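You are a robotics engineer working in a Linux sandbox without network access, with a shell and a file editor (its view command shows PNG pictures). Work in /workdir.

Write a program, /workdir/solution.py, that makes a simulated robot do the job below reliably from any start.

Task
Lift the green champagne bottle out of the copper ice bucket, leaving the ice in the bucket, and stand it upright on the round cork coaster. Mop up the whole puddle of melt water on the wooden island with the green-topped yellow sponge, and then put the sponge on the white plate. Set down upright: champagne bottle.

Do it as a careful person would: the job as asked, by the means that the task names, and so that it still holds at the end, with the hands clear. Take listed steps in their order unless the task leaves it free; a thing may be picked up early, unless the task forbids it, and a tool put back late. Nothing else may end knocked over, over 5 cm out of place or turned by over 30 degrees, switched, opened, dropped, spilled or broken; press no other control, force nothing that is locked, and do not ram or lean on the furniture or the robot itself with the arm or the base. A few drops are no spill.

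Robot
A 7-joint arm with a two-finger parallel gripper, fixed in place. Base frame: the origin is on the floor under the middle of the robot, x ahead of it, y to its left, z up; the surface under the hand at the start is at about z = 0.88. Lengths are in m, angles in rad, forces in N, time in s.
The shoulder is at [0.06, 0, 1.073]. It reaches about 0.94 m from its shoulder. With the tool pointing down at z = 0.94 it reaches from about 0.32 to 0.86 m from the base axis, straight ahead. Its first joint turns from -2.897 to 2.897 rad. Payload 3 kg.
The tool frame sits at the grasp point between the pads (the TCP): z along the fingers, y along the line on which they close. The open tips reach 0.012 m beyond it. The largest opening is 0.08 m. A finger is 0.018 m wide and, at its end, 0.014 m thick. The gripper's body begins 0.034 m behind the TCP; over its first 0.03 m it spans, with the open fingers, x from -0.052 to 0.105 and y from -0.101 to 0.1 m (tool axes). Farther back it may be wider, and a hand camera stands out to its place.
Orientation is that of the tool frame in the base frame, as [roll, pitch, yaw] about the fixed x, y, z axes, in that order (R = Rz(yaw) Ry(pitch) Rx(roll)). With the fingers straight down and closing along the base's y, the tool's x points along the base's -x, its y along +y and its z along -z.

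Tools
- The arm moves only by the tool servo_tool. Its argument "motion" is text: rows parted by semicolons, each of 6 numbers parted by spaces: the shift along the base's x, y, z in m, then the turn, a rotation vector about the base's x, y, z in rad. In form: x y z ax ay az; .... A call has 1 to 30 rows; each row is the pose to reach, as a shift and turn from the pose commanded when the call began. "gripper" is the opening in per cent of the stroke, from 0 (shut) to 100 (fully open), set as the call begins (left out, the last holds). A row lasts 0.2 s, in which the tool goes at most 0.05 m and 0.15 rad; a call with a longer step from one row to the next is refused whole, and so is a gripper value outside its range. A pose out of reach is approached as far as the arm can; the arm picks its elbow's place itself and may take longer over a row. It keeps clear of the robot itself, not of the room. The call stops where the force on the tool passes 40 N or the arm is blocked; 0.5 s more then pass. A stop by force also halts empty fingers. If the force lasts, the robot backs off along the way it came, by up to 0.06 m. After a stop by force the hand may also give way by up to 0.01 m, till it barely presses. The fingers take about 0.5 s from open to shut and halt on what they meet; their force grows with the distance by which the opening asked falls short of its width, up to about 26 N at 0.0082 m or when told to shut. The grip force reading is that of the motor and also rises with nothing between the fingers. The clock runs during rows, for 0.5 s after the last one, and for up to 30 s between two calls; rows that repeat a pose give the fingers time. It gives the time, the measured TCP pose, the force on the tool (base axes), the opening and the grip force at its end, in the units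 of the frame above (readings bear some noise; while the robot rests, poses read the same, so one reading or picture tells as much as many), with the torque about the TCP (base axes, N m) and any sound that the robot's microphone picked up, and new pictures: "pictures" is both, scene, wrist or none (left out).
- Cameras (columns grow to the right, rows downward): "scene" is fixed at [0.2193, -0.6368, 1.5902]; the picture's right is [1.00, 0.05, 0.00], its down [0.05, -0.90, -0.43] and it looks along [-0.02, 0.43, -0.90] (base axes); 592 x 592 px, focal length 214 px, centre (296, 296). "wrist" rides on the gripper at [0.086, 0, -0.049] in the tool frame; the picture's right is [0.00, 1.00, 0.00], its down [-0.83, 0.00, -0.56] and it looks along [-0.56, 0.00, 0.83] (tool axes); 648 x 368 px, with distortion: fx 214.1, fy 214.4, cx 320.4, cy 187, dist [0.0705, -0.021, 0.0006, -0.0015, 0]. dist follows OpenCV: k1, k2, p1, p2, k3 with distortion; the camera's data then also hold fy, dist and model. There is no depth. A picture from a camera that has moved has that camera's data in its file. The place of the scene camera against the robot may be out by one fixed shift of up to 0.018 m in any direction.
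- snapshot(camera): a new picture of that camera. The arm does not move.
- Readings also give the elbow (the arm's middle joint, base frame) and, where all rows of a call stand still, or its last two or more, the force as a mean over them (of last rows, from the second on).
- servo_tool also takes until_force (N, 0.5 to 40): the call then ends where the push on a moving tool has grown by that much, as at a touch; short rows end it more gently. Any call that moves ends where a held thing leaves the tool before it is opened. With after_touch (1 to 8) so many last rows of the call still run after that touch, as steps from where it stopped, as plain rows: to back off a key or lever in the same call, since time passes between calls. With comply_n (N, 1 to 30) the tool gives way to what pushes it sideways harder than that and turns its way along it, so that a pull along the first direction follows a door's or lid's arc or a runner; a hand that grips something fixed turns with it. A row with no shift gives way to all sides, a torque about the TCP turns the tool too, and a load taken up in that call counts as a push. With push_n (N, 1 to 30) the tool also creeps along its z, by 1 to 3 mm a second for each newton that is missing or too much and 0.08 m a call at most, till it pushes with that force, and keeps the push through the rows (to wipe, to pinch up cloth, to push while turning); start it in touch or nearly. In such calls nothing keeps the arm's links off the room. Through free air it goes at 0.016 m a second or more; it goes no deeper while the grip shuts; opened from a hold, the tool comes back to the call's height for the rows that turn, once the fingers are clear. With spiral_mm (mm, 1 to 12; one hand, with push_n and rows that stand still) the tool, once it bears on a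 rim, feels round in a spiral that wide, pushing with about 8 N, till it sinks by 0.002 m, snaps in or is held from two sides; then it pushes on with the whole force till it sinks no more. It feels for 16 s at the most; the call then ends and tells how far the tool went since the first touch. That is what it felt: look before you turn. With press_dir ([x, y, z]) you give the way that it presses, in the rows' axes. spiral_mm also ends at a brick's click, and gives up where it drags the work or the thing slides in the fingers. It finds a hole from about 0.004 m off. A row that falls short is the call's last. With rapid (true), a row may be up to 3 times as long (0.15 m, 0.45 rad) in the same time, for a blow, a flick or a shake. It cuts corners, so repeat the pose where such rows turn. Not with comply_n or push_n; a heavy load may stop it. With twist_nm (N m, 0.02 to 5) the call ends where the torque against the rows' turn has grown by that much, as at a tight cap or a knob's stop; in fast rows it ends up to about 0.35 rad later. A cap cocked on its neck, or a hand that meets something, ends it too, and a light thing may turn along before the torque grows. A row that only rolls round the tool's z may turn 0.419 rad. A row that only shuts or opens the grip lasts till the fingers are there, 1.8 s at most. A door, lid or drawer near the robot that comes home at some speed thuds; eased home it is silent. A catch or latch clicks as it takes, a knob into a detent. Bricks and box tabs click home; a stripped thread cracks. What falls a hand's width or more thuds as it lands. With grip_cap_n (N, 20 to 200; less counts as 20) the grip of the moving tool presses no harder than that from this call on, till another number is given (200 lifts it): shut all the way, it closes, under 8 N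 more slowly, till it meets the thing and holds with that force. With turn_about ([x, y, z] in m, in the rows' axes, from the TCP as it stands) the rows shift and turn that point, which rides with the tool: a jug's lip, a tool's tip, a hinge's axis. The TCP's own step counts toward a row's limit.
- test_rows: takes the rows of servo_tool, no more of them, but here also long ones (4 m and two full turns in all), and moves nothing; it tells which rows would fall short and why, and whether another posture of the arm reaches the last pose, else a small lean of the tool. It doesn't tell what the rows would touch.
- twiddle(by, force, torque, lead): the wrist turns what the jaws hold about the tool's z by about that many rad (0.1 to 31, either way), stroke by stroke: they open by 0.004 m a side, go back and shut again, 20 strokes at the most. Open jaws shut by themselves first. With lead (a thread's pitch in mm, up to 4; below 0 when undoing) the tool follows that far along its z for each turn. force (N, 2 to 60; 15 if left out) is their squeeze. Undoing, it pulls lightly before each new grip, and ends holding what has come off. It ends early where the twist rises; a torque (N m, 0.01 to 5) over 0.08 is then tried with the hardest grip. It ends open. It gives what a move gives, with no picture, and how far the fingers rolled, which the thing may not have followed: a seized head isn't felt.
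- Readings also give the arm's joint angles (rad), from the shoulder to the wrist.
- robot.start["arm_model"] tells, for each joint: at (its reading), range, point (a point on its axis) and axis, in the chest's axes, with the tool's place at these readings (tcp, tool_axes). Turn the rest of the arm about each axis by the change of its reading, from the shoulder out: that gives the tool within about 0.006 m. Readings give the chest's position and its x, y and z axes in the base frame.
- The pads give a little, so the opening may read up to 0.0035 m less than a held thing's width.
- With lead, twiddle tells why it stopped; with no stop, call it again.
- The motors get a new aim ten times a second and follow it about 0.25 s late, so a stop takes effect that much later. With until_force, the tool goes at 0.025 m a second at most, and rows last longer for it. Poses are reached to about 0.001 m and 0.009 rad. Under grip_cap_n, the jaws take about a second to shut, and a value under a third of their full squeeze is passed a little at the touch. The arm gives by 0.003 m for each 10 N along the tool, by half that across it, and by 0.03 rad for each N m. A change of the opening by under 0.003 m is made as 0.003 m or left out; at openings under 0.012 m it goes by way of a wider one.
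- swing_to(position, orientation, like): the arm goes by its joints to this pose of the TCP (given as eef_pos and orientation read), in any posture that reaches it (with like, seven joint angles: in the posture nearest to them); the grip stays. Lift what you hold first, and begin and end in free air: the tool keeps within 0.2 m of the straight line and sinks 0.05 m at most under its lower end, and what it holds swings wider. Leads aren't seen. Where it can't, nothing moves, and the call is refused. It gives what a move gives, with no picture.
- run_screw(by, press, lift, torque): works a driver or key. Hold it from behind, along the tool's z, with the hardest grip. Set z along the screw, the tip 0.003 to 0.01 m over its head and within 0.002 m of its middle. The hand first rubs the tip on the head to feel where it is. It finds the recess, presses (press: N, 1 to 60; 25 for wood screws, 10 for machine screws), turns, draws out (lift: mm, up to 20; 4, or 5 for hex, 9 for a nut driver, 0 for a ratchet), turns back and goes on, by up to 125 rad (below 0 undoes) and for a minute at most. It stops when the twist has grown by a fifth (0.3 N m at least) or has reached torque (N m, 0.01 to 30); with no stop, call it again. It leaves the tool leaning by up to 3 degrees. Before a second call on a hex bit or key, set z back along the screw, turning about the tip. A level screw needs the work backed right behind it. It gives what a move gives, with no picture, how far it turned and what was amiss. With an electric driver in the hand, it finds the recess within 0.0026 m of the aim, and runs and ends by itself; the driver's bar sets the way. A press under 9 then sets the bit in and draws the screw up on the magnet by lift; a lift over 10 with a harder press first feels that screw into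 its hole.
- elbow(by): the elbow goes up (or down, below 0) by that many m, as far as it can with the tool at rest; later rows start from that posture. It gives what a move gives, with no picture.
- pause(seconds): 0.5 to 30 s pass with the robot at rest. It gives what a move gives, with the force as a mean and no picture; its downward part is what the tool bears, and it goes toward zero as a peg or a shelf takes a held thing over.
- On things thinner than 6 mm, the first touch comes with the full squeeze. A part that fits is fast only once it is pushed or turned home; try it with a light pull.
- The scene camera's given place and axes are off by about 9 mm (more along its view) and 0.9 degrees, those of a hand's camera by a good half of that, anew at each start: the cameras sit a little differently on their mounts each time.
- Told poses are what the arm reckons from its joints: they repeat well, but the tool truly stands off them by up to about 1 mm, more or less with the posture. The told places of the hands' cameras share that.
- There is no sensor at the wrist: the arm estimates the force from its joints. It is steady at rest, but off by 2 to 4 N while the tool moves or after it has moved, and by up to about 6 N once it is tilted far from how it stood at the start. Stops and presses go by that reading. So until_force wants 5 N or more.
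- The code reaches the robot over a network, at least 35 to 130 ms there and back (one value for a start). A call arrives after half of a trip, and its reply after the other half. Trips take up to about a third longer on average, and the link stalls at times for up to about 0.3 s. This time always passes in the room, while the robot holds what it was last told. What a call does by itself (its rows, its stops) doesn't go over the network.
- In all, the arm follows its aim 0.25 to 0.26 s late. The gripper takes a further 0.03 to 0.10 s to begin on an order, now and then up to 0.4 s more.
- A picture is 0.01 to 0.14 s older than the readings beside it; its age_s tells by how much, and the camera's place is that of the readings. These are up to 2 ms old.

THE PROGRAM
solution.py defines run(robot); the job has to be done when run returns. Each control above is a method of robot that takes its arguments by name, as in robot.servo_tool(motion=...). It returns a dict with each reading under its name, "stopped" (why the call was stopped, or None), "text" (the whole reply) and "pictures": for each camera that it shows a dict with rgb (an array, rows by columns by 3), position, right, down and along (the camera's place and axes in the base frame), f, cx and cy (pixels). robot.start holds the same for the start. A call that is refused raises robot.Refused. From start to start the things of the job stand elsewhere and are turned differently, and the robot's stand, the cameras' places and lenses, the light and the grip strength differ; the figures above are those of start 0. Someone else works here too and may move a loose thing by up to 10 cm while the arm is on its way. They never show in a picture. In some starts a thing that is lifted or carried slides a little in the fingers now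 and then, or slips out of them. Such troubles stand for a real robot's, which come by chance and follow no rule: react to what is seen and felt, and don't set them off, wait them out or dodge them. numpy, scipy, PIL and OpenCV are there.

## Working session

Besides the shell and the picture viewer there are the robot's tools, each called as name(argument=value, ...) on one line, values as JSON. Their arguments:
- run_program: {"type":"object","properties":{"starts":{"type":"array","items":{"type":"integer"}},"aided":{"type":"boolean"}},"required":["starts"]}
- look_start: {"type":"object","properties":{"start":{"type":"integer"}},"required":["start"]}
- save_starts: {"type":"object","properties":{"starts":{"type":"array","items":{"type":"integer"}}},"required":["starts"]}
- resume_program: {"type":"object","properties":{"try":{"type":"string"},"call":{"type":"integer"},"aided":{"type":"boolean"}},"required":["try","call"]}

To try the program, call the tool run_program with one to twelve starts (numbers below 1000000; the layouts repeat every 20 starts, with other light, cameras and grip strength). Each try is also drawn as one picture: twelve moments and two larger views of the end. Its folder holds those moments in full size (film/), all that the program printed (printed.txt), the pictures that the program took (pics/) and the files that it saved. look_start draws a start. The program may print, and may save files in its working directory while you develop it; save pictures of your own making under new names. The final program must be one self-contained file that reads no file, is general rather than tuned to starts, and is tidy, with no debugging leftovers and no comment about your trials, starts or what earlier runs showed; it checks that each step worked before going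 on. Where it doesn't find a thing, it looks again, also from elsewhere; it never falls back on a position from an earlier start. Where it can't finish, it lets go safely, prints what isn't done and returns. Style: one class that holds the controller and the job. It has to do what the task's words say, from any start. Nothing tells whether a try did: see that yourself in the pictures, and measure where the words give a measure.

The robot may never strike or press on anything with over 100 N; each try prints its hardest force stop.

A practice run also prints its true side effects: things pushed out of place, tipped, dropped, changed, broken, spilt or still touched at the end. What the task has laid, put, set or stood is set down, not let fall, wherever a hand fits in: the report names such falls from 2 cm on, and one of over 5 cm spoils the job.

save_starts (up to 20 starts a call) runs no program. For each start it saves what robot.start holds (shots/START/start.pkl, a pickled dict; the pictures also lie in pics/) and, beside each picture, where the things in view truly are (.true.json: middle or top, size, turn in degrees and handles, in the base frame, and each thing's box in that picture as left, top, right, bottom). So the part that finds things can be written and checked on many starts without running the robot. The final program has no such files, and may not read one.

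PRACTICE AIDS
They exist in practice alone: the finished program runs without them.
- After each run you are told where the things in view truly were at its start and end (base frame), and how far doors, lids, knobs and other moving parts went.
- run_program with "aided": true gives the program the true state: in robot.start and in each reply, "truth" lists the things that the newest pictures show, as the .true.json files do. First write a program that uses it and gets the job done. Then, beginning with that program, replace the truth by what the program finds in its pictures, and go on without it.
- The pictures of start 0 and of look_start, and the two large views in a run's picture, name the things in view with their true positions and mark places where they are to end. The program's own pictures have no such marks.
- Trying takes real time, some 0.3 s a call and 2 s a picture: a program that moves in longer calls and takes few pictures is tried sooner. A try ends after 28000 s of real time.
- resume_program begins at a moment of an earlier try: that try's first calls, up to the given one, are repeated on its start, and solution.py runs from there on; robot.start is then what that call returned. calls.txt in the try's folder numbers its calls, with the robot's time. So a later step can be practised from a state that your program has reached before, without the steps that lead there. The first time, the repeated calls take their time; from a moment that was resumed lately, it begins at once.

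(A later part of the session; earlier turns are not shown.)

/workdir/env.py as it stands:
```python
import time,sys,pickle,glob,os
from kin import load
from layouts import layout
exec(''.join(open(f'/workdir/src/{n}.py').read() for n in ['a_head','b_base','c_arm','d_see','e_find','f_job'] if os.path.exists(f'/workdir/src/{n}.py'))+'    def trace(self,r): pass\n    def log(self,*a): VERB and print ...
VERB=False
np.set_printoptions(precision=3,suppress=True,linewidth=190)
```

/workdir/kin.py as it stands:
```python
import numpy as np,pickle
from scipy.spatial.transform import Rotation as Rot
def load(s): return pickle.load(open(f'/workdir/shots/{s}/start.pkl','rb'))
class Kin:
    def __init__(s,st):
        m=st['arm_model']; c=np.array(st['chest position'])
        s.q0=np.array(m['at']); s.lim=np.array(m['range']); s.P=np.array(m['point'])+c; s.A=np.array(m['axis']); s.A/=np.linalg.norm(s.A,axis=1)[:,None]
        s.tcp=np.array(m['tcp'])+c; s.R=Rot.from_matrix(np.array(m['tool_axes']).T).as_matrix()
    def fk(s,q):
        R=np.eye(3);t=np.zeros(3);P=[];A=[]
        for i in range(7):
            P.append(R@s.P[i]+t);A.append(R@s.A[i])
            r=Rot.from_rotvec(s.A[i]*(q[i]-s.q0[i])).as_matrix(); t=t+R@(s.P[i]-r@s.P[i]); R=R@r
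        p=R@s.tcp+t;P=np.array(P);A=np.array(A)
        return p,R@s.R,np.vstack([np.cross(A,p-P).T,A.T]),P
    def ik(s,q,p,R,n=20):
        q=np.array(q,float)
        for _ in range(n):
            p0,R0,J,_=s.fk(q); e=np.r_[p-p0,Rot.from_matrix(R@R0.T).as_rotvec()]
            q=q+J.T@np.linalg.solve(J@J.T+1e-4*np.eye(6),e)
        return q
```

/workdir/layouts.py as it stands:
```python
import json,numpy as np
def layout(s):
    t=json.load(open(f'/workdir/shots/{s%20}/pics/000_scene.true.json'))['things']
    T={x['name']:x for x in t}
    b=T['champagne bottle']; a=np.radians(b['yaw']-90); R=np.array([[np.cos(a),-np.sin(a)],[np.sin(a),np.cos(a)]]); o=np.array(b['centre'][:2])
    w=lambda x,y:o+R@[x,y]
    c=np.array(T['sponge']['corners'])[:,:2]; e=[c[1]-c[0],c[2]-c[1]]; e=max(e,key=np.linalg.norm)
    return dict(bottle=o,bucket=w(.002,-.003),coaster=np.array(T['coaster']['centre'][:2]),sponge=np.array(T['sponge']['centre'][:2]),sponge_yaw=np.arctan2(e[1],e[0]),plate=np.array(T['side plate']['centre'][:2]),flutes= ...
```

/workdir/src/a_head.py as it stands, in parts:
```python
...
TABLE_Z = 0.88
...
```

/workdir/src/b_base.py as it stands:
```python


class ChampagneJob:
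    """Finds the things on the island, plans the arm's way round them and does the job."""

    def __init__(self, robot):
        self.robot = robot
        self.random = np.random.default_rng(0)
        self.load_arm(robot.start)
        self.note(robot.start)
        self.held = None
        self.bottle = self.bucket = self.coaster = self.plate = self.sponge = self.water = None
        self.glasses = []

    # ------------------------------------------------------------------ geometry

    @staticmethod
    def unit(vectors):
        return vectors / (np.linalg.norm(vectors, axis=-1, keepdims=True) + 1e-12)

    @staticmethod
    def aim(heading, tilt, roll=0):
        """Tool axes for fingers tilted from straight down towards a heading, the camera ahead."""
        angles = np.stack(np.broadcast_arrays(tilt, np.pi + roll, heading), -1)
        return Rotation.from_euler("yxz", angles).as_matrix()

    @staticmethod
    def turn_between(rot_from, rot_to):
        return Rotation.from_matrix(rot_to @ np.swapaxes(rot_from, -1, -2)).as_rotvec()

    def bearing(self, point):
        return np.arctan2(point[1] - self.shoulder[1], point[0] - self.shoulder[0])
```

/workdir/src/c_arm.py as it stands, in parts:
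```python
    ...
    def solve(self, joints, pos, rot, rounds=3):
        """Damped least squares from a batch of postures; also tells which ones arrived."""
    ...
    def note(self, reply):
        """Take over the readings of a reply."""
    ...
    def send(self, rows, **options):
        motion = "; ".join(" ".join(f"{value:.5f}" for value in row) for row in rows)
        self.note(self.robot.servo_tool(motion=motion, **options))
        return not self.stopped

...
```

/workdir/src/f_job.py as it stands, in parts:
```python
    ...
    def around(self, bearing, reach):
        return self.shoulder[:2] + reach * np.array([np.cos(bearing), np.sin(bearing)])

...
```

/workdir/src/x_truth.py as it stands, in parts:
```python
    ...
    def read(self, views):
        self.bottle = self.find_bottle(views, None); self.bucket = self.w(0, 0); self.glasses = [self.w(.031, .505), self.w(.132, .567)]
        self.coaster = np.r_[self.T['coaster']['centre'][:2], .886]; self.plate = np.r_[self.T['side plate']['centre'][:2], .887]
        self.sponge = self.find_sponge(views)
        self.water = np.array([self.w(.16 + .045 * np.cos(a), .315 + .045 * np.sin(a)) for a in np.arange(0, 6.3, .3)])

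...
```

```bash
cd /workdir; cat > src/d_see.py <<'E'

    # ------------------------------------------------------------------ pictures

    def look(self):
        """Take a picture with the hand's camera, once the arm is at rest."""
        self.send(np.zeros((1, 6)), pictures="wrist")
        return self.view("wrist")

    def view(self, camera):
        """A picture of the newest reply, with its colours restated to be free of brightness."""
        picture = self.reply["pictures"][camera]
        rgb = picture["rgb"].astype(np.float32)
        log = np.log(cv2.GaussianBlur(rgb, (0, 0), 0.7) + 6)
        view = SimpleNamespace(
            on_hand=camera == "wrist", origin=np.array(picture["position"]),
            axes=np.array([picture[name] for name in ("right", "down", "along")]),
            focal=np.array([picture["f"], picture.get("fy", picture["f"])]),
            centre=np.array([picture["cx"], picture["cy"]]), lens=picture.get("dist", np.zeros(5)),
            rgb=rgb, log=log, red=log[..., 0] - log[..., 1], yellow=log[..., 1] - log[..., 2],
            clear=np.ones(rgb.shape[:2], np.float32))
        view.green = (view.red < -0.15) & (view.yellow > 0.1)
        if view.on_hand:
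            half = self.width / 2
            for side in (-1, 1):
                finger = np.array([(x, side * y, z) for x in (-0.02, 0.018) for y, z in (
                    (half - 0.008, 0.018), (half + 0.022, 0.018), (half - 0.008, -0.04), (half + 0.04, -0.04))])
                corners = self.project(view, self.pos + finger @ self.rot.T)
                cv2.fillConvexPoly(view.clear, cv2.convexHull(corners.astype(np.int32)), 0)
            view.clear[-25:] = 0
        view.wood = ((view.red > 0.08) & (view.red < 0.65) & (view.yellow > 0.12)
                     & (view.yellow > 0.9 * view.red) & (rgb[..., 0] > 60) & (view.clear > 0))
        return view

    def camera(self, view):
        """Where a picture was taken from, put right by what is known of the camera's mount."""
        if not view.on_hand:
            return view.origin, view.axes
        return (view.origin + self.mount[:3] @ view.axes,
                Rotation.from_rotvec(self.mount[3:]).as_matrix() @ view.axes)

    def project(self, view, points):
        origin, axes = self.camera(view)
        x, y, depth = np.moveaxis(((points - origin) @ axes.T).astype(np.float32), -1, 0)
        x, y = x / np.maximum(depth, 1e-3), y / np.maximum(depth, 1e-3)
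        k1, k2, p1, p2 = np.float32(view.lens[:4])
        square = np.minimum(x * x + y * y, 3)
        scale = 1 + square * (k1 + square * k2) + 2 * np.clip(p1 * y + p2 * x, -0.01, 0.01)
        return (np.stack([x * scale + p2 * square, y * scale + p1 * square], -1)
                * np.float32(view.focal) + np.float32(view.centre))

    def sample(self, view, points, *layers):
        """Values of picture layers at a 2-D array of places; zero outside the picture."""
        return cv2.remap(np.dstack(layers).astype(np.float32), self.project(view, points), None,
                         cv2.INTER_LINEAR)

    @staticmethod
    def grid(centre, reach, step, z=TABLE_Z):
        """Places on a level square round a centre, as rows along x by columns along y."""
        offsets = step * np.arange(-round(reach / step), round(reach / step) + 1)
        return np.stack(np.broadcast_arrays(centre[0] + offsets[:, None], centre[1] + offsets, z), -1)

    @staticmethod
    def blur(image, sigma, weight=None):
        if weight is None:
            return cv2.GaussianBlur(np.float32(image), (0, 0), sigma)
        return (cv2.GaussianBlur(np.float32(image * weight), (0, 0), sigma)
                / (cv2.GaussianBlur(np.float32(weight), (0, 0), sigma) + 1e-6))

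    def calibrate(self, views):
        """Find how the hand's camera sits on its mount: the wood's grain has to match in all views."""
        places = self.grid(self.around(self.ahead, 0.6), 0.6, 0.005)
        for sigma in (6, 3, 1.5, 0.8):
            grains, seen = [], []
            for view in views:
                wood = ndimage.binary_erosion(view.wood, iterations=4)
                grain = self.blur(view.log[..., 0], sigma, wood) - self.blur(view.log[..., 0], 3 * sigma, wood)
                grains.append(grain / np.sqrt(self.blur(grain ** 2, 6 * sigma, wood) + 1e-5))
                seen.append(self.sample(view, places, wood) > 0.99)

            def mismatch(mount):
                self.mount = mount
                maps = [self.sample(view, places, grain) for view, grain in zip(views, grains)]
                return np.concatenate([mount / 0.005] + [(maps[a] - maps[b])[seen[a] & seen[b]]
                                                         for a in range(len(views)) for b in range(a)])

            def slopes(mount):
                return np.array([mismatch(mount + step) - mismatch(mount - step)
                                 for step in 0.001 * np.eye(6)]).T / 0.002

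            fit = optimize.least_squares(mismatch, self.mount, slopes, loss="cauchy", x_scale=0.005, max_nfev=15)
            self.mount = fit.x
            self.log("mount", sigma, (self.mount * 1000).round(1), len(fit.fun), np.abs(fit.fun).mean().round(3))  # DEV
E
sed -i 's/        self.held = None\n        self.bottle = self.bucket/X/' src/b_base.py
python - <<'E'
s=open('src/b_base.py').read()
s=s.replace("        self.glasses = []\n","        self.glasses = []\n        self.mount = np.zeros(6)\n")
open('src/b_base.py','w').write(s)
E
cat >> env.py <<'E'
def data(d):
    """job, list of views (with .why,.truth,.n), layout"""
    fs=sorted(glob.glob(d+'/r*.pkl')); r0=pickle.load(open(fs[0],'rb')); j=ChampagneJob(SimpleNamespace(start=r0)); s=int(d.split('start')[-1]); L=layout(s)
    j.ahead=j.bearing(L['w'](.25,.28)); V=[]
    for f in fs:
        r=pickle.load(open(f,'rb')); j.note(r)
        for c in r['pictures']:
            j.held=r.get('held'); v=j.view(c); v.why=r['why']; v.truth={t['name']:t for t in r.get('truth',[])}; v.n=int(f[-7:-4]); v.held=r.get('held'); v.cam=c; v.reply=r; V.append(v)
    if os.path.exists(d+'/mount.npy'): j.mount=np.load(d+'/mount.npy')
    j.held=None
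    return j,V,L
def surveys(V):
    S=[v for v in V if 'survey' in v.why and v.on_hand]; return [S[i:i+3] for i in range(0,len(S),3)]
def dirs(*pats): return sorted(sum((glob.glob(f'/workdir/runs/{p}*') for p in pats),[]))
def save(ims,cols,name='a',sc=1):
    ims=[np.clip(i,0,255).astype(np.uint8) for i in ims]; ims=[np.dstack([i]*3) if i.ndim==2 else i[...,::-1] for i in ims]
    H=max(i.shape[0] for i in ims);W=max(i.shape[1] for i in ims); ims=[np.pad(i,((0,H-i.shape[0]),(0,W-i.shape[1]),(0,0))) for i in ims]
    while len(ims)%cols: ims.append(ims[0]*0)
    cv2.imwrite(f'/workdir/pics/{name}.png',cv2.resize(np.vstack([np.hstack(ims[i:i+cols]) for i in range(0,len(ims),cols)]),None,fx=sc,fy=sc,interpolation=cv2.INTER_AREA if sc<1 else cv2.INTER_NEAREST))
E
python - <<'E'
import env
from env import *
ims=[]
for d in dirs('016','019'):
    j,V,L=data(d); j.mount*=0; out=[]
    for S in surveys(V)[:2][::-1]:
        j.mount=np.zeros(6); t=time.time(); j.log=lambda *a: setattr(j,'last',a); j.calibrate(S); out.append(j.last[2:])
    np.save(d+'/mount.npy',j.mount); print(d[-9:],*out[1],'|',*out[0],'%.1fs'%(time.time()-t))
    g=j.grid(L['w'](.2,.35),.42,.002); m=[j.sample(v,g,v.rgb,v.clear) for v in S]; ims.append(sum(x[...,:3]*x[...,3:] for x in m)/(sum(x[...,3:] for x in m)+1e-6))
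save(ims,4)
E
```

```text
6_start13 [  4.4  11.  -33.1  -6.2   4.3   9.4] 55618 0.462 | [  4.8   8.7 -25.1  -5.7   4.6   7.2] 49208 0.468 7.8s
16_start6 [  1.4  13.9 -45.8  -6.7   7.9  10.9] 55905 0.54 | [ -1.2   6.4 -22.   -4.2   8.    3.5] 49344 0.539 7.8s
_start100 [ 3.8 -1.2 -7.8 -7.  -2.5 -1.2] 50010 0.398 | [  3.3  -0.7 -10.1  -7.   -3.1  -1.9] 48564 0.396 6.8s
_start101 [  5.   12.3 -40.6  -3.   -1.7   1.9] 53934 0.515 | [  5.9  16.3 -54.9  -4.4  -2.    0.4] 53680 0.535 7.5s
_start103 [ 3.8 -3.4 -1.6  9.3  1.1 -1.6] 49206 0.517 | [ 4.  -2.3 -8.4  9.2  0.4  4. ] 47196 0.532 6.6s
_start104 [ -1.4   5.4 -24.6  -0.1  -5.   -2.5] 49428 0.496 | [ -1.8   5.7 -26.1  -0.   -5.3  -3.2] 45370 0.509 7.9s
_start105 [  1.6   1.6 -14.9  -1.8  -3.5   1. ] 45774 0.42 | [  2.1   3.6 -24.6  -2.6  -3.6   5.8] 43032 0.422 6.6s
_start107 [ 5.9  9.5 -8.9 -3.7 -0.9  3.5] 50744 0.465 | [  5.5  11.8 -17.   -4.6  -1.2   1.3] 49531 0.468 7.3s
_start108 [  0.6   1.8 -20.    2.7   0.4   3.7] 50832 0.514 | [ -2.    3.3 -25.6   1.9  -1.3  -0.2] 47306 0.54 6.6s
_start109 [  4.8   8.2 -10.8  -2.9   8.7   3.2] 52580 0.458 | [  5.3  10.2 -20.5  -3.3   8.5   9. ] 50637 0.495 8.7s
_start111 [ -1.2  11.4 -13.8   0.3   6.1   3.2] 51863 0.458 | [ -2.   10.8 -13.6   0.8   5.8  -0.7] 49125 0.471 8.2s
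19_start2 [  2.    3.1 -22.7  -2.7   7.    1.3] 55229 0.492 | [  1.1   7.3 -38.9  -3.9   6.8   0.4] 54374 0.525 8.1s
```

View /workdir/pics/a.png

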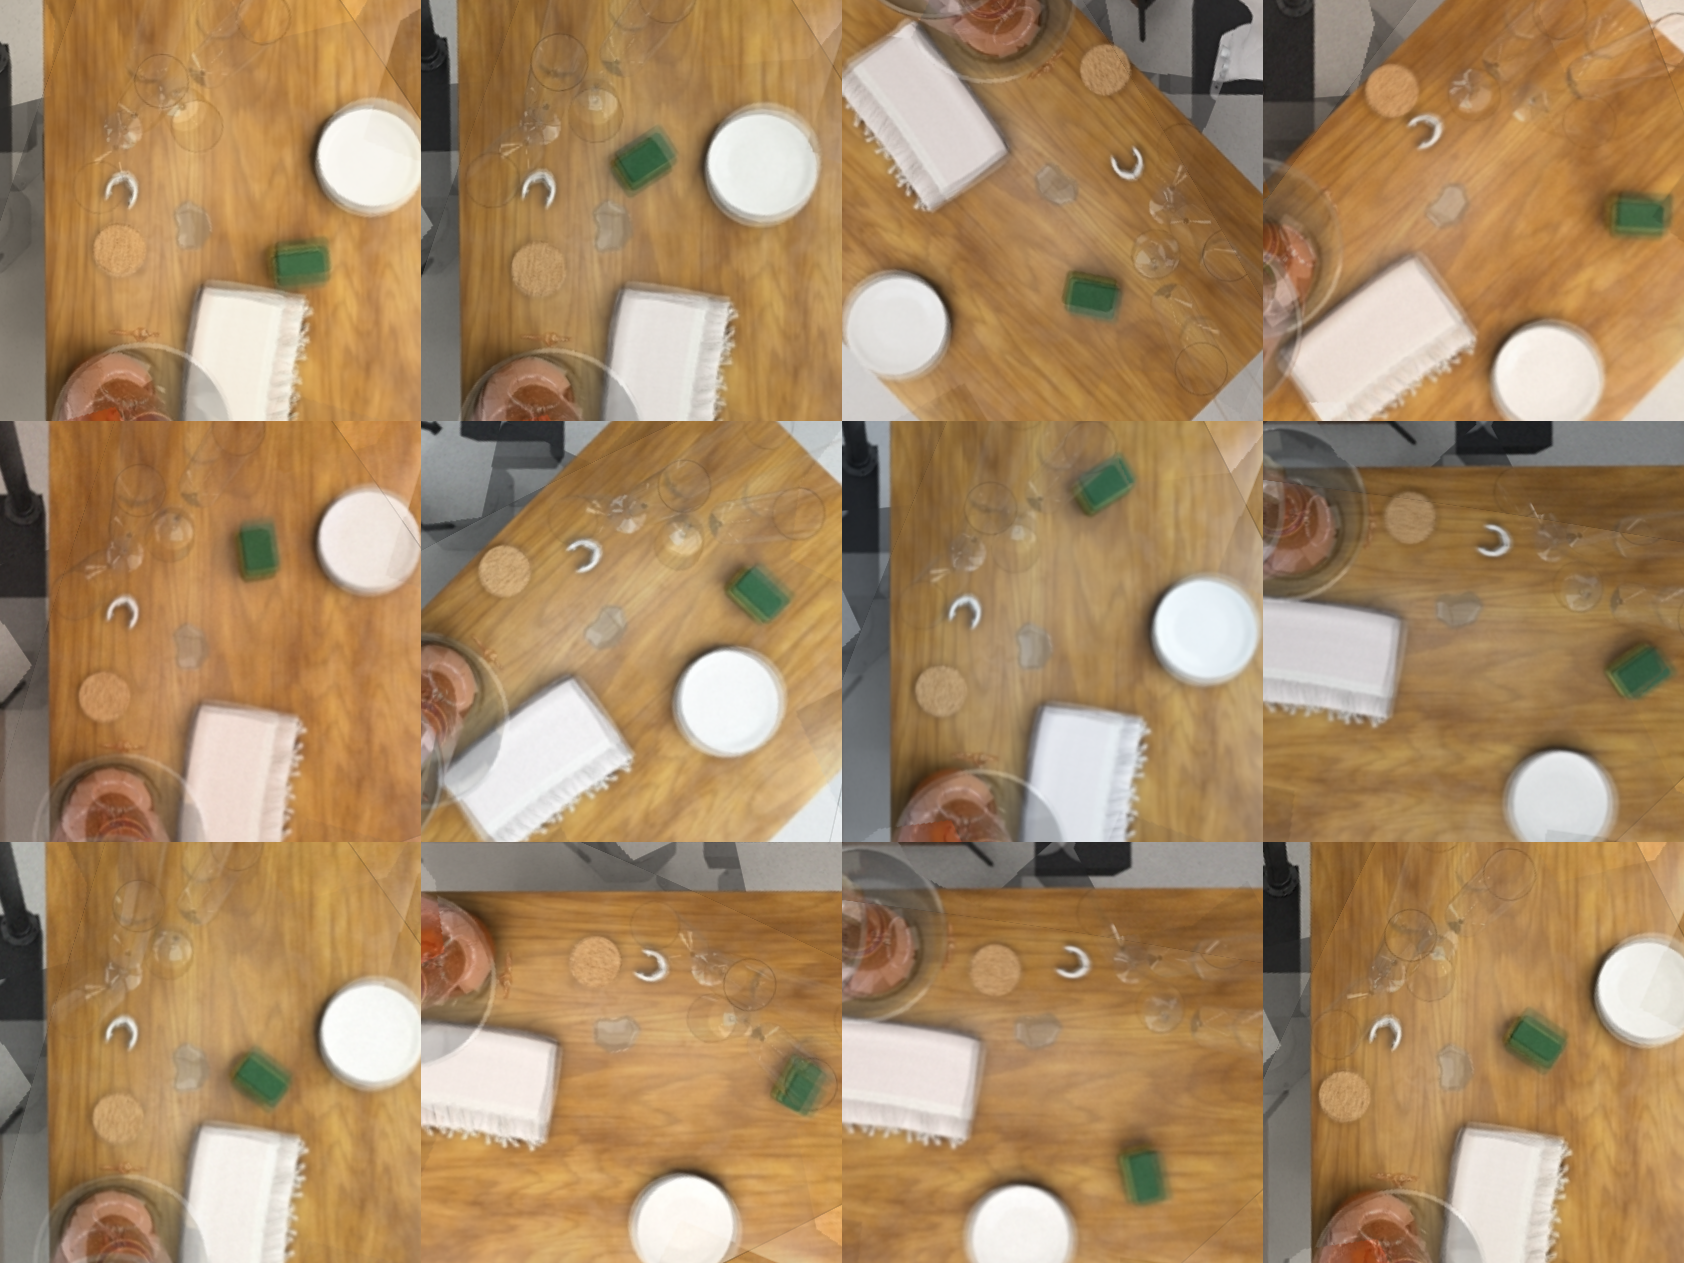

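```bash
cd /workdir; python - <<'E'
from env import *
j,V,L=data(dirs('019_start104')[0]); v0=surveys(V)[0][0]
import copy
Rc=np.array([[0,1,0],[-.827,0,-.562],[-.562,0,.827]])
def design(st):
    vs=[]
    for side,reach,turn,tilt,z in st:
        v=copy.copy(v0); R=j.aim(j.ahead+side+turn,tilt); v.origin=np.r_[j.around(j.ahead+side,reach),z]+R@[.086,0,-.049]; v.axes=Rc@R.T; vs.append(v)
    P=np.array([np.r_[L['w'](x,y),.88] for x in np.arange(-.1,.68,.04) for y in np.arange(-.1,.85,.04)])
    D=[];ok=[]
    for v in vs:
        j.mount=np.zeros(6); p=j.project(v,P).astype(float); ok.append((p[:,0]>0)&(p[:,0]<648)&(p[:,1]>0)&(p[:,1]<290))
        A=np.stack([(j.project(v,P+e*.002)-p)/.002 for e in np.eye(3)[:2]],-1); B=[]
        for e in np.eye(6): j.mount=e*.002; B.append((j.project(v,P)-p)/.002)
        D.append(np.linalg.solve(A,np.stack(B,-1)))
    n=len(vs); rows=[]
    for a in range(n):
        for b in range(a):
            m=ok[a]&ok[b]; r=np.zeros((m.sum()*2,n,6)); r[:,a]=D[a][m].reshape(-1,6); r[:,b]=-D[b][m].reshape(-1,6); rows.append(r)
    r=np.concatenate(rows); G=np.linalg.pinv(r.sum(1))@r.reshape(len(r),-1)*np.tile([.5,.5,.5,1,1,1],n)
    return np.sqrt((G**2).sum(1))
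A=(.6,.5,-1.5,.8,1.41);C=(-.6,.5,1.5,.8,1.41);pi=np.pi
print(design([A,(0,.47,pi,.1,1.41),C]))
print(design([A,(.3,.5,pi-.3,.1,1.41),(-.3,.5,pi+.3,.1,1.41),C]))
print(design([(.6,.5,pi-.6,.1,1.41),(.1,.5,pi+1,.4,1.41),(-.1,.5,pi-1,.4,1.41),(-.6,.5,pi+.6,.1,1.41)]))
print(design([(.55,.55,pi-.1,.25,1.40),(0,.42,pi,.1,1.41),(-.2,.55,1.5,.7,1.41),(-.6,.5,pi+.3,.2,1.41)]))
print(design([(.55,.55,pi,.25,1.40),(-.05,.45,pi,.1,1.41),(-.65,.5,1.5,.8,1.41),(0,.65,1.3,.65,1.39)]))
print(design([(.55,.55,pi,.25,1.40),(-.15,.45,pi+.15,.1,1.41),(-.65,.5,1.5,.8,1.41)]))
print(design([(.55,.55,pi,.25,1.40),(-.5,.5,pi+.15,.2,1.41),(0,.55,1.3,.65,1.41)]))
for d in dirs('016','019'):
    j,V,L=data(d); j.mount=np.zeros(6); j.calibrate(surveys(V)[0]+[v for v in V if 'take_sponge' in v.why and not v.held][:1]); np.save(d+'/mount.npy',j.mount); print(d[-9:],(j.mount*1000).round(1))
E
```

```text
[0.85  2.107 7.288 0.976 0.667 5.272]
[0.552 0.826 2.603 0.821 0.782 3.823]
[0.785 1.08  1.574 1.58  1.052 2.36 ]
[0.853 1.094 1.428 1.424 1.098 2.059]
[0.611 1.237 1.891 1.648 0.84  2.939]
[0.793 0.972 2.176 0.922 0.889 3.406]
[0.571 0.904 1.479 1.154 0.864 2.14 ]
6_start13 [  4.2   6.4 -15.3  -5.    4.2   5.8]
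16_start6 [ -4.3   6.7 -16.2  -5.    6.1 -12.1]
_start100 [ 4.2 -2.1 -2.6 -7.1 -2.7  0.9]
_start101 [ 5.8  5.3 -6.7 -2.4 -0.9  3.7]
_start103 [ 3.3 -4.2  3.3  9.2  0.4 -2.7]
_start104 [ -2.8   3.6 -13.4  -0.4  -5.6 -10.3]
_start105 [ 0.4 -0.9 -2.5 -1.7 -4.9 -1.3]
_start107 [ 4.2  7.2  2.1 -3.4 -0.9 -6.1]
_start108 [-0.4 -1.7 -6.8  4.  -0.2 -1.3]
_start109 [ 5.2  6.3 -5.4 -1.9  8.4  5.3]
_start111 [-2.   7.9 -2.7  2.   6.8 -5.1]
19_start2 [ 2.7 -1.7 -9.1 -0.1  7.1 -0.1]
```

```bash
cd /workdir; ls; ls runs | tail -30; wc -l src/*; cat src/a_head.py src/b_base.py src/c_arm.py
```

```text
crop.py
dump.py
env.py
kin.py
lay.py
layouts.py
mont.py
pics
pm.py
runs
shots
solution.py
src
start0
summ.py
t1.py
t2.py
t3.py
t4.py
t5.py
t6.py
tr.sh
006_start4
007_start14
008_start14
009_start14
010_start14
010_start17
010_start18
010_start2
010_start9
011_start2
012_start9
013_start2
014_start9
015_start14
015_start17
015_start9
016_start13
016_start6
017_start13
018_start14
019_start100
019_start101
019_start103
019_start104
019_start105
019_start107
019_start108
019_start109
019_start111
019_start2
   38 src/a_head.py
   33 src/b_base.py
  256 src/c_arm.py
   92 src/d_see.py
  194 src/f_job.py
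   80 src/x_aided.py
   29 src/x_cap.py
   20 src/x_dev.py
   22 src/x_test.py
   22 src/x_test_full.py
   23 src/x_truth.py
    4 src/z_tail.py
  813 total
"""Stand the champagne bottle on the coaster, mop up the puddle, put the sponge on the plate."""
from types import SimpleNamespace

import cv2
import numpy as np
from scipy import ndimage, optimize
from scipy.spatial.transform import Rotation

UP = np.array([0.0, 0.0, 1.0])
TABLE_Z = 0.88
ELBOW_STRAIGHT = 0.47
AMPLE, SCANT = 0.04, 0.004

OPEN = 0.08
NECK_DEPTH = 0.016
NECK_WIDTHS, NECK_HEIGHTS = (0.0242, 0.0268, 0.0285, 0.031, 0.033, 0.035), (0.264, 0.256, 0.246, 0.235, 0.226, 0.224)
LEVEL, LEAN = 1.575, 0.16
SPONGE_HOLD, SPONGE_SQUEEZE = 0.024, 0.038
SPONGE_TILTS = (0.5, 0.6, 0.4, 0.7, 0.25, -0.3)

# Balls that cover the arm when it points straight up: joint, x, y, z from the shoulder, radius.
ARM_BALLS = np.array([
    (1, 0, .07, 0, .06), (1, 0, .02, .08, .06), (1, 0, 0, .16, .06),
    (2, 0, 0, .23, .06), (2, .04, .03, .28, .062), (2, .0825, .055, .316, .062),
    (3, .0825, -.055, .316, .062), (3, .04, -.03, .36, .062), (3, 0, 0, .41, .06),
    (4, 0, 0, .48, .06), (4, 0, .04, .54, .052), (4, 0, .08, .595, .042), (4, 0, .09, .645, .045),
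    (4, 0, .08, .70, .06), (4, 0, .03, .70, .058),
    (5, 0, -.01, .70, .056), (5, -.045, 0, .69, .052), (5, -.088, 0, .66, .052),
    (5, -.088, 0, .72, .052), (6, -.088, 0, .775, .052)])
# Balls that cover the hand and its camera, in the tool frame: x, y, z, radius.
HAND_BALLS = np.array(
    [(0, y, z, r) for y in (-.078, -.04, 0, .04, .078) for z, r in ((-.058, .031), (-.1, .037))]
    + [(-.03, y, -.085, .026) for y in (-.06, .06)]
    + [(.094, 0, -.06, .034), (.06, 0, -.09, .026)]
    + [(0, y, z, r) for y in (-.048, .048) for z, r in ((-.02, .017), (.002, .013))])
# Balls that cover the robot's own camera mast, in the base frame: x, y, z, radius.
MAST_BALLS = np.array([(-.18, .17, z, .045) for z in np.arange(1.1, 1.5, .06)]
                      + [(-.16, y, 1.56, .062) for y in (.09, .15, .21)])


class ChampagneJob:
    """Finds the things on the island, plans the arm's way round them and does the job."""

    def __init__(self, robot):
        self.robot = robot
        self.random = np.random.default_rng(0)
        self.load_arm(robot.start)
        self.note(robot.start)
        self.held = None
        self.bottle = self.bucket = self.coaster = self.plate = self.sponge = self.water = None
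        self.glasses = []
        self.mount = np.zeros(6)

    # ------------------------------------------------------------------ geometry

    @staticmethod
    def unit(vectors):
        return vectors / (np.linalg.norm(vectors, axis=-1, keepdims=True) + 1e-12)

    @staticmethod
    def aim(heading, tilt, roll=0):
        """Tool axes for fingers tilted from straight down towards a heading, the camera ahead."""
        angles = np.stack(np.broadcast_arrays(tilt, np.pi + roll, heading), -1)
        return Rotation.from_euler("yxz", angles).as_matrix()

    @staticmethod
    def turn_between(rot_from, rot_to):
        return Rotation.from_matrix(rot_to @ np.swapaxes(rot_from, -1, -2)).as_rotvec()

    def bearing(self, point):
        return np.arctan2(point[1] - self.shoulder[1], point[0] - self.shoulder[0])

    # ------------------------------------------------------------------ arm model

    def load_arm(self, start):
        """Restate the arm's model for all joints at zero, where the covering balls are known."""
        model, chest = start["arm_model"], np.array(start["chest position"])
        self.limits = np.array(model["range"])
        self.limits[3, 0] = ELBOW_STRAIGHT
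        self.pivots = np.array(model["point"]) + chest
        self.axes = self.unit(np.array(model["axis"]))
        self.tcp0 = np.array(model["tcp"]) + chest
        self.rot0 = Rotation.from_matrix(np.array(model["tool_axes"]).T).as_matrix()
        zero = self.forward(-np.array(model["at"]))
        self.pivots, self.axes = zero.pivots[0], zero.axes[0]
        self.tcp0, self.rot0 = zero.pos[0], zero.rot[0]
        self.shoulder = self.pivots[0]
        self.ball_joint = np.r_[ARM_BALLS[:, 0], [6] * len(HAND_BALLS)].astype(int)
        self.ball_at = np.vstack([ARM_BALLS[:, 1:4] + self.shoulder,
                                  HAND_BALLS[:, :3] @ self.rot0.T + self.tcp0])
        self.ball_radius = np.r_[ARM_BALLS[:, 4], HAND_BALLS[:, 3]]

    def forward(self, joints):
        """Tool poses, joint axes and link motions for a batch of postures."""
        joints = np.atleast_2d(joints)
        turn, shift = np.tile(np.eye(3), (len(joints), 1, 1)), np.zeros((len(joints), 3))
        pivots, axes, turns, shifts = [], [], [], []
        for pivot, axis, angle in zip(self.pivots, self.axes, joints.T[:, :, None, None]):
            pivots.append(turn @ pivot + shift)
            axes.append(turn @ axis)
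            cross = np.array([[0, -axis[2], axis[1]], [axis[2], 0, -axis[0]], [-axis[1], axis[0], 0]])
            turn = turn @ (np.eye(3) + np.sin(angle) * cross + (1 - np.cos(angle)) * (cross @ cross))
            shift = pivots[-1] - turn @ pivot
            turns.append(turn)
            shifts.append(shift)
        return SimpleNamespace(pos=turn @ self.tcp0 + shift, rot=turn @ self.rot0,
                               pivots=np.stack(pivots, 1), axes=np.stack(axes, 1),
                               turns=np.stack(turns, 1), shifts=np.stack(shifts, 1))

    def balls(self, arm):
        return (np.einsum("nbij,bj->nbi", arm.turns[:, self.ball_joint], self.ball_at)
                + arm.shifts[:, self.ball_joint])

    def solve(self, joints, pos, rot, rounds=3):
        """Damped least squares from a batch of postures; also tells which ones arrived."""
        joints = np.array(joints, float)
        for done in range(rounds + 1):
            arm = self.forward(joints)
            error = np.hstack([pos - arm.pos, 0.3 * self.turn_between(arm.rot, rot)])
            if done == rounds:
                return joints, np.linalg.norm(error, axis=1) < 0.002
            jac = np.dstack([np.cross(arm.axes, arm.pos[:, None] - arm.pivots), 0.3 * arm.axes])
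            gram = jac.transpose(0, 2, 1) @ jac + 1e-4 * np.eye(6)
            step = (jac @ np.linalg.solve(gram, error[..., None]))[..., 0]
            step /= np.maximum(1, np.abs(step).max(1, keepdims=True) / 0.4)
            joints = np.clip(joints + step, *self.limits.T)

    @staticmethod
    def gap(centres, radii, posts):
        """Least distance from balls (..., n, 3) to upright cylinders (x, y, radius, top)."""
        least = np.full(centres.shape[:-2], 1.0)
        for x, y, radius, top in posts:
            side = np.hypot(centres[..., 0] - x, centres[..., 1] - y) - radius
            over = centres[..., 2] - top
            away = np.where((side > 0) & (over > 0), np.hypot(side, over), np.maximum(side, over))
            least = np.minimum(least, (away - radii).min(-1))
        return least

    def leeway(self, joints, posts, arm=None):
        """Room (m) that postures leave to the posts, the island, the robot and the joint stops."""
        centres, radii = self.balls(arm or self.forward(joints)), self.ball_radius
        outer, inner, links = self.ball_joint >= 5, self.ball_joint <= 2, len(ARM_BALLS)

        def between(first, first_radii, second, second_radii):
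            square = ((first ** 2).sum(-1)[..., None] + (second ** 2).sum(-1)[..., None, :]
                      - 2 * first @ np.swapaxes(second, -1, -2))
            return (np.sqrt(np.abs(square)) - first_radii[:, None] - second_radii).min((-1, -2))

        trunk = (*self.shoulder[:2], 0.12, self.shoulder[2] + 0.05)
        stops = np.minimum(joints - self.limits[:, 0], self.limits[:, 1] - joints).min(-1)
        return np.min([
            self.gap(centres, radii, posts),
            (centres[:, :links, 2] - radii[:links]).min(1) - TABLE_Z,
            self.gap(centres[:, outer], radii[outer], [trunk]),
            between(centres[:, outer], radii[outer], centres[:, inner], radii[inner]),
            between(centres, radii, MAST_BALLS[:, :3], MAST_BALLS[:, 3]),
            np.atleast_1d(0.01 + 0.15 * stops)], 0)

    # ------------------------------------------------------------------ planning

    def follow(self, joints, path, posts):
        """Trace straight tool moves from a batch of postures and give their least leeway."""
        joints = np.array(joints, ndmin=2)
        arm = self.forward(joints)
        pos, rot, least = arm.pos, arm.rot, self.leeway(joints, posts, arm)
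        for goal_pos, goal_rot in path:
            shift, turn = goal_pos - pos, self.turn_between(rot, goal_rot)
            count = int(max(np.linalg.norm(shift, axis=1).max() / 0.04,
                            np.linalg.norm(turn, axis=1).max() / 0.2)) + 1
            for _ in range(count):
                pos, rot = pos + shift / count, Rotation.from_rotvec(turn / count).as_matrix() @ rot
                alive = least > -1
                if alive.any():
                    joints[alive], arrived = self.solve(joints[alive], pos[alive], rot[alive], 2)
                    room = np.where(arrived, self.leeway(joints[alive], posts), -1)
                    least[alive] = np.minimum(least[alive], room)
        return least

    def plan(self, path_of, ranges, posts, price=lambda *choice: 0):
        """Evolve the free choices of a tool path, and the posture to enter it in, for most leeway.

        path_of(*choice) lists the poses (position, axes) that are joined by straight moves, and
        price(*choice) is the leeway that a choice has to gain to be worth it.
        """
        low, high = np.array(ranges, float).T
        choices = self.random.uniform(low, high, (700, len(low)))
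        swivel = self.random.normal(0, 0.6, len(choices))
        joints = self.random.uniform(*self.limits.T, (len(choices), 7))
        joints[:, 0] = self.bearing(path_of(*choices.T)[0][0].T) + swivel
        joints[:, 1] = self.random.uniform(-0.6, 0.9, len(choices))
        joints[:, 2], joints[:, 3] = -swivel, 1.8
        joints[:60] = self.joints
        best = SimpleNamespace(room=-1, worth=-1)
        for spread, rounds in ((1, 22), (1, 8), (0.6, 8), (0.4, 6), (0.2, 6), (0, 6)):
            joints, valid = self.solve(joints, *path_of(*choices.T)[0], rounds)
            valid &= np.abs(joints[:, 2]) < 1.9
            if not valid.any():
                break
            joints, choices = joints[valid], choices[valid]
            room = self.follow(joints, path_of(*choices.T)[1:], posts)
            worth = np.minimum(room, AMPLE + 0.1 * (room - AMPLE)) - price(*choices.T)
            order = np.argsort(0.0012 * np.abs(joints - self.joints).sum(1) - worth)[:25]
            top = order[0]
            best = SimpleNamespace(room=room[top], worth=worth[top], joints=joints[top],
                                   choice=choices[top], path=path_of(*choices[top]))
            order = np.resize(order, 130)
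            change = spread * (np.arange(len(order)) >= 5)[:, None]
            joints = joints[order] + change * self.random.normal(0, 0.25, (len(order), 7))
            step = np.minimum(0.25 * (high - low), 0.3) * self.random.normal(0, 1, choices[order].shape)
            choices = np.clip(choices[order] + change * step, low, high)
        return best

    def route(self, goal, posts):
        """Postures to pass on a clear way to a goal posture, or None. A load is kept low."""
        ends = np.array([self.joints, goal])
        count, parts = 90, np.linspace(0, 1, 14)[1:, None]

        def rate(vias):
            nodes = np.concatenate([np.tile(ends[0], (len(vias), 1, 1)), vias,
                                    np.tile(ends[1], (len(vias), 1, 1))], 1)
            legs = np.diff(nodes, axis=1)
            joints = (nodes[:, :-1, None] + legs[:, :, None] * parts).reshape(-1, 7)
            arm = self.forward(joints)
            room = self.travel_room(joints, posts, arm).reshape(len(vias), -1)
            tool = arm.pos.reshape(len(vias), -1, 3)
            cost = (0.3 * np.linalg.norm(legs, axis=2).sum(1)
                    + np.linalg.norm(np.diff(tool, axis=1), axis=2).sum(1)
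                    + 40 * np.maximum(0.06 - room, 0).mean(1)
                    + 200 * np.maximum(wanted - room.min(1), 0)
                    + (8 * tool[..., 2].mean(1) if self.held else 0))
            best = cost.argmin()
            return vias[best], room[best].min()

        wanted = min(0.045, self.travel_room(ends, posts, self.forward(ends)).min() - 0.002)
        direct = ends[0] + np.array([[[1 / 3], [2 / 3]]]) * (ends[1] - ends[0])
        if rate(direct)[1] >= wanted:
            return [goal]
        for attempt in range(4):
            share = np.sort(self.random.uniform(-0.25, 1.25, (4 * count, 2)).clip(0, 1)).reshape(-1, 1)
            vias = ends[0] + share * (ends[1] - ends[0])
            vias += self.random.normal(0, 0.2 * attempt, vias.shape)
            arm = self.forward(vias)
            lift = self.random.normal(0, 0.05, arm.pos.shape)
            lift[:, 2] += np.repeat(self.random.uniform(-0.05, 0.35, 4 * count), 2)
            best, room = rate(self.solve(vias, arm.pos + lift, arm.rot, 5)[0].reshape(-1, 2, 7))
            for spread in (0.2, 0.15, 0.1, 0.1, 0.06, 0.04):
                noise = self.random.normal(0, spread, (count, 2, 7))
                noise *= self.random.random((count, 2, 7)) < 0.4
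                noise[0] = 0
                best, room = rate(np.clip(best + noise, *self.limits.T))
            if room >= min(wanted - 0.004, 0.025):
                return [*best, goal]
        return None

    def travel_room(self, joints, posts, arm):
        """Leeway under way, where the hand and the sponge also pass over the flat things."""
        hand = self.balls(arm)[:, len(ARM_BALLS):, 2] - HAND_BALLS[:, 3]
        room = np.minimum(self.leeway(joints, posts, arm), hand.min(1) - TABLE_Z - 0.03)
        if self.held:
            sag = np.abs(arm.rot[:, 2] @ self.aim(0, self.tilt).T) @ [0.045, 0.03, SPONGE_HOLD]
            room = np.min([room, self.gap(arm.pos[:, None], 0.055, posts),
                           arm.pos[:, 2] - sag - TABLE_Z - 0.015], 0)
        return room

    # ------------------------------------------------------------------ moving

    def note(self, reply):
        """Take over the readings of a reply."""
        self.reply = reply
        self.pos = np.array(reply["eef_pos"])
        self.rot = Rotation.from_euler("xyz", reply["orientation"]).as_matrix()
        self.joints = np.array(reply["joint angles"])
        self.force = np.array(reply["ft_force"])
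        self.width = reply["gripper_width"]
        self.stopped = reply["stopped"]
        self.trace(reply)  # DEV

    def send(self, rows, **options):
        motion = "; ".join(" ".join(f"{value:.5f}" for value in row) for row in rows)
        self.note(self.robot.servo_tool(motion=motion, **options))
        return not self.stopped

    def glide(self, pos, rot=None, speed=0.15, **options):
        """Move the tool along a straight line, easing in and out. True unless it was stopped."""
        rot = self.rot if rot is None else rot
        while True:
            move = np.r_[pos - self.pos, self.turn_between(self.rot, rot)]
            seconds = max(np.linalg.norm(move[:3]) / speed, np.linalg.norm(move[3:]) / 0.45)
            count = int(seconds / 0.2) + 2
            time = np.linspace(0, 1, min(count, 29) + 1)[1:]
            share = np.r_[time * time * (3 - 2 * time), 1] * min(1, 29 / count)
            before = self.joints
            if not self.send(share[:, None] * move, **options):
                return False
            if count <= 29 or np.abs(self.joints - before).max() < 0.02:
                return True

    def grip(self, opening, **options):
        """Set the jaws' opening (m) and give them time to get there."""
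        self.send(np.zeros((5, 6)), gripper=float(np.clip(opening / OPEN, 0, 1) * 100), **options)

    def swing(self, goal, posts):
        """Go to a posture by the joints, round the posts. True once it is there."""
        for stride in (0.7, 0.45, 1.0, 0.3):
            way = self.route(goal, posts)
            if way is None:
                return False
            try:
                for node in way:
                    hops = int(np.abs((node - self.joints) * [1, 1, 1, 1, .7, .7, .3]).max() / stride) + 1
                    for joints in np.linspace(self.joints, node, hops + 1)[1:]:
                        arm = self.forward(joints)
                        self.note(self.robot.swing_to(
                            position=arm.pos[0].tolist(), like=joints.tolist(),
                            orientation=Rotation.from_matrix(arm.rot[0]).as_euler("xyz").tolist()))
                        if self.stopped:
                            return False
                return True
            except self.robot.Refused as refusal:
                print("REFUSED", self.calls, np.round(joints, 2), refusal)  # DEV
                continue
        return False

    def enter(self, plan, posts):
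        """Swing to the first pose of a plan, provided that the plan leaves room."""
        self.log("enter", round(plan.room, 3), np.round(getattr(plan, "choice", 0), 3), np.round(getattr(plan, "joints", 0), 2))  # DEV
        return plan.room > SCANT and self.swing(plan.joints, posts)
```

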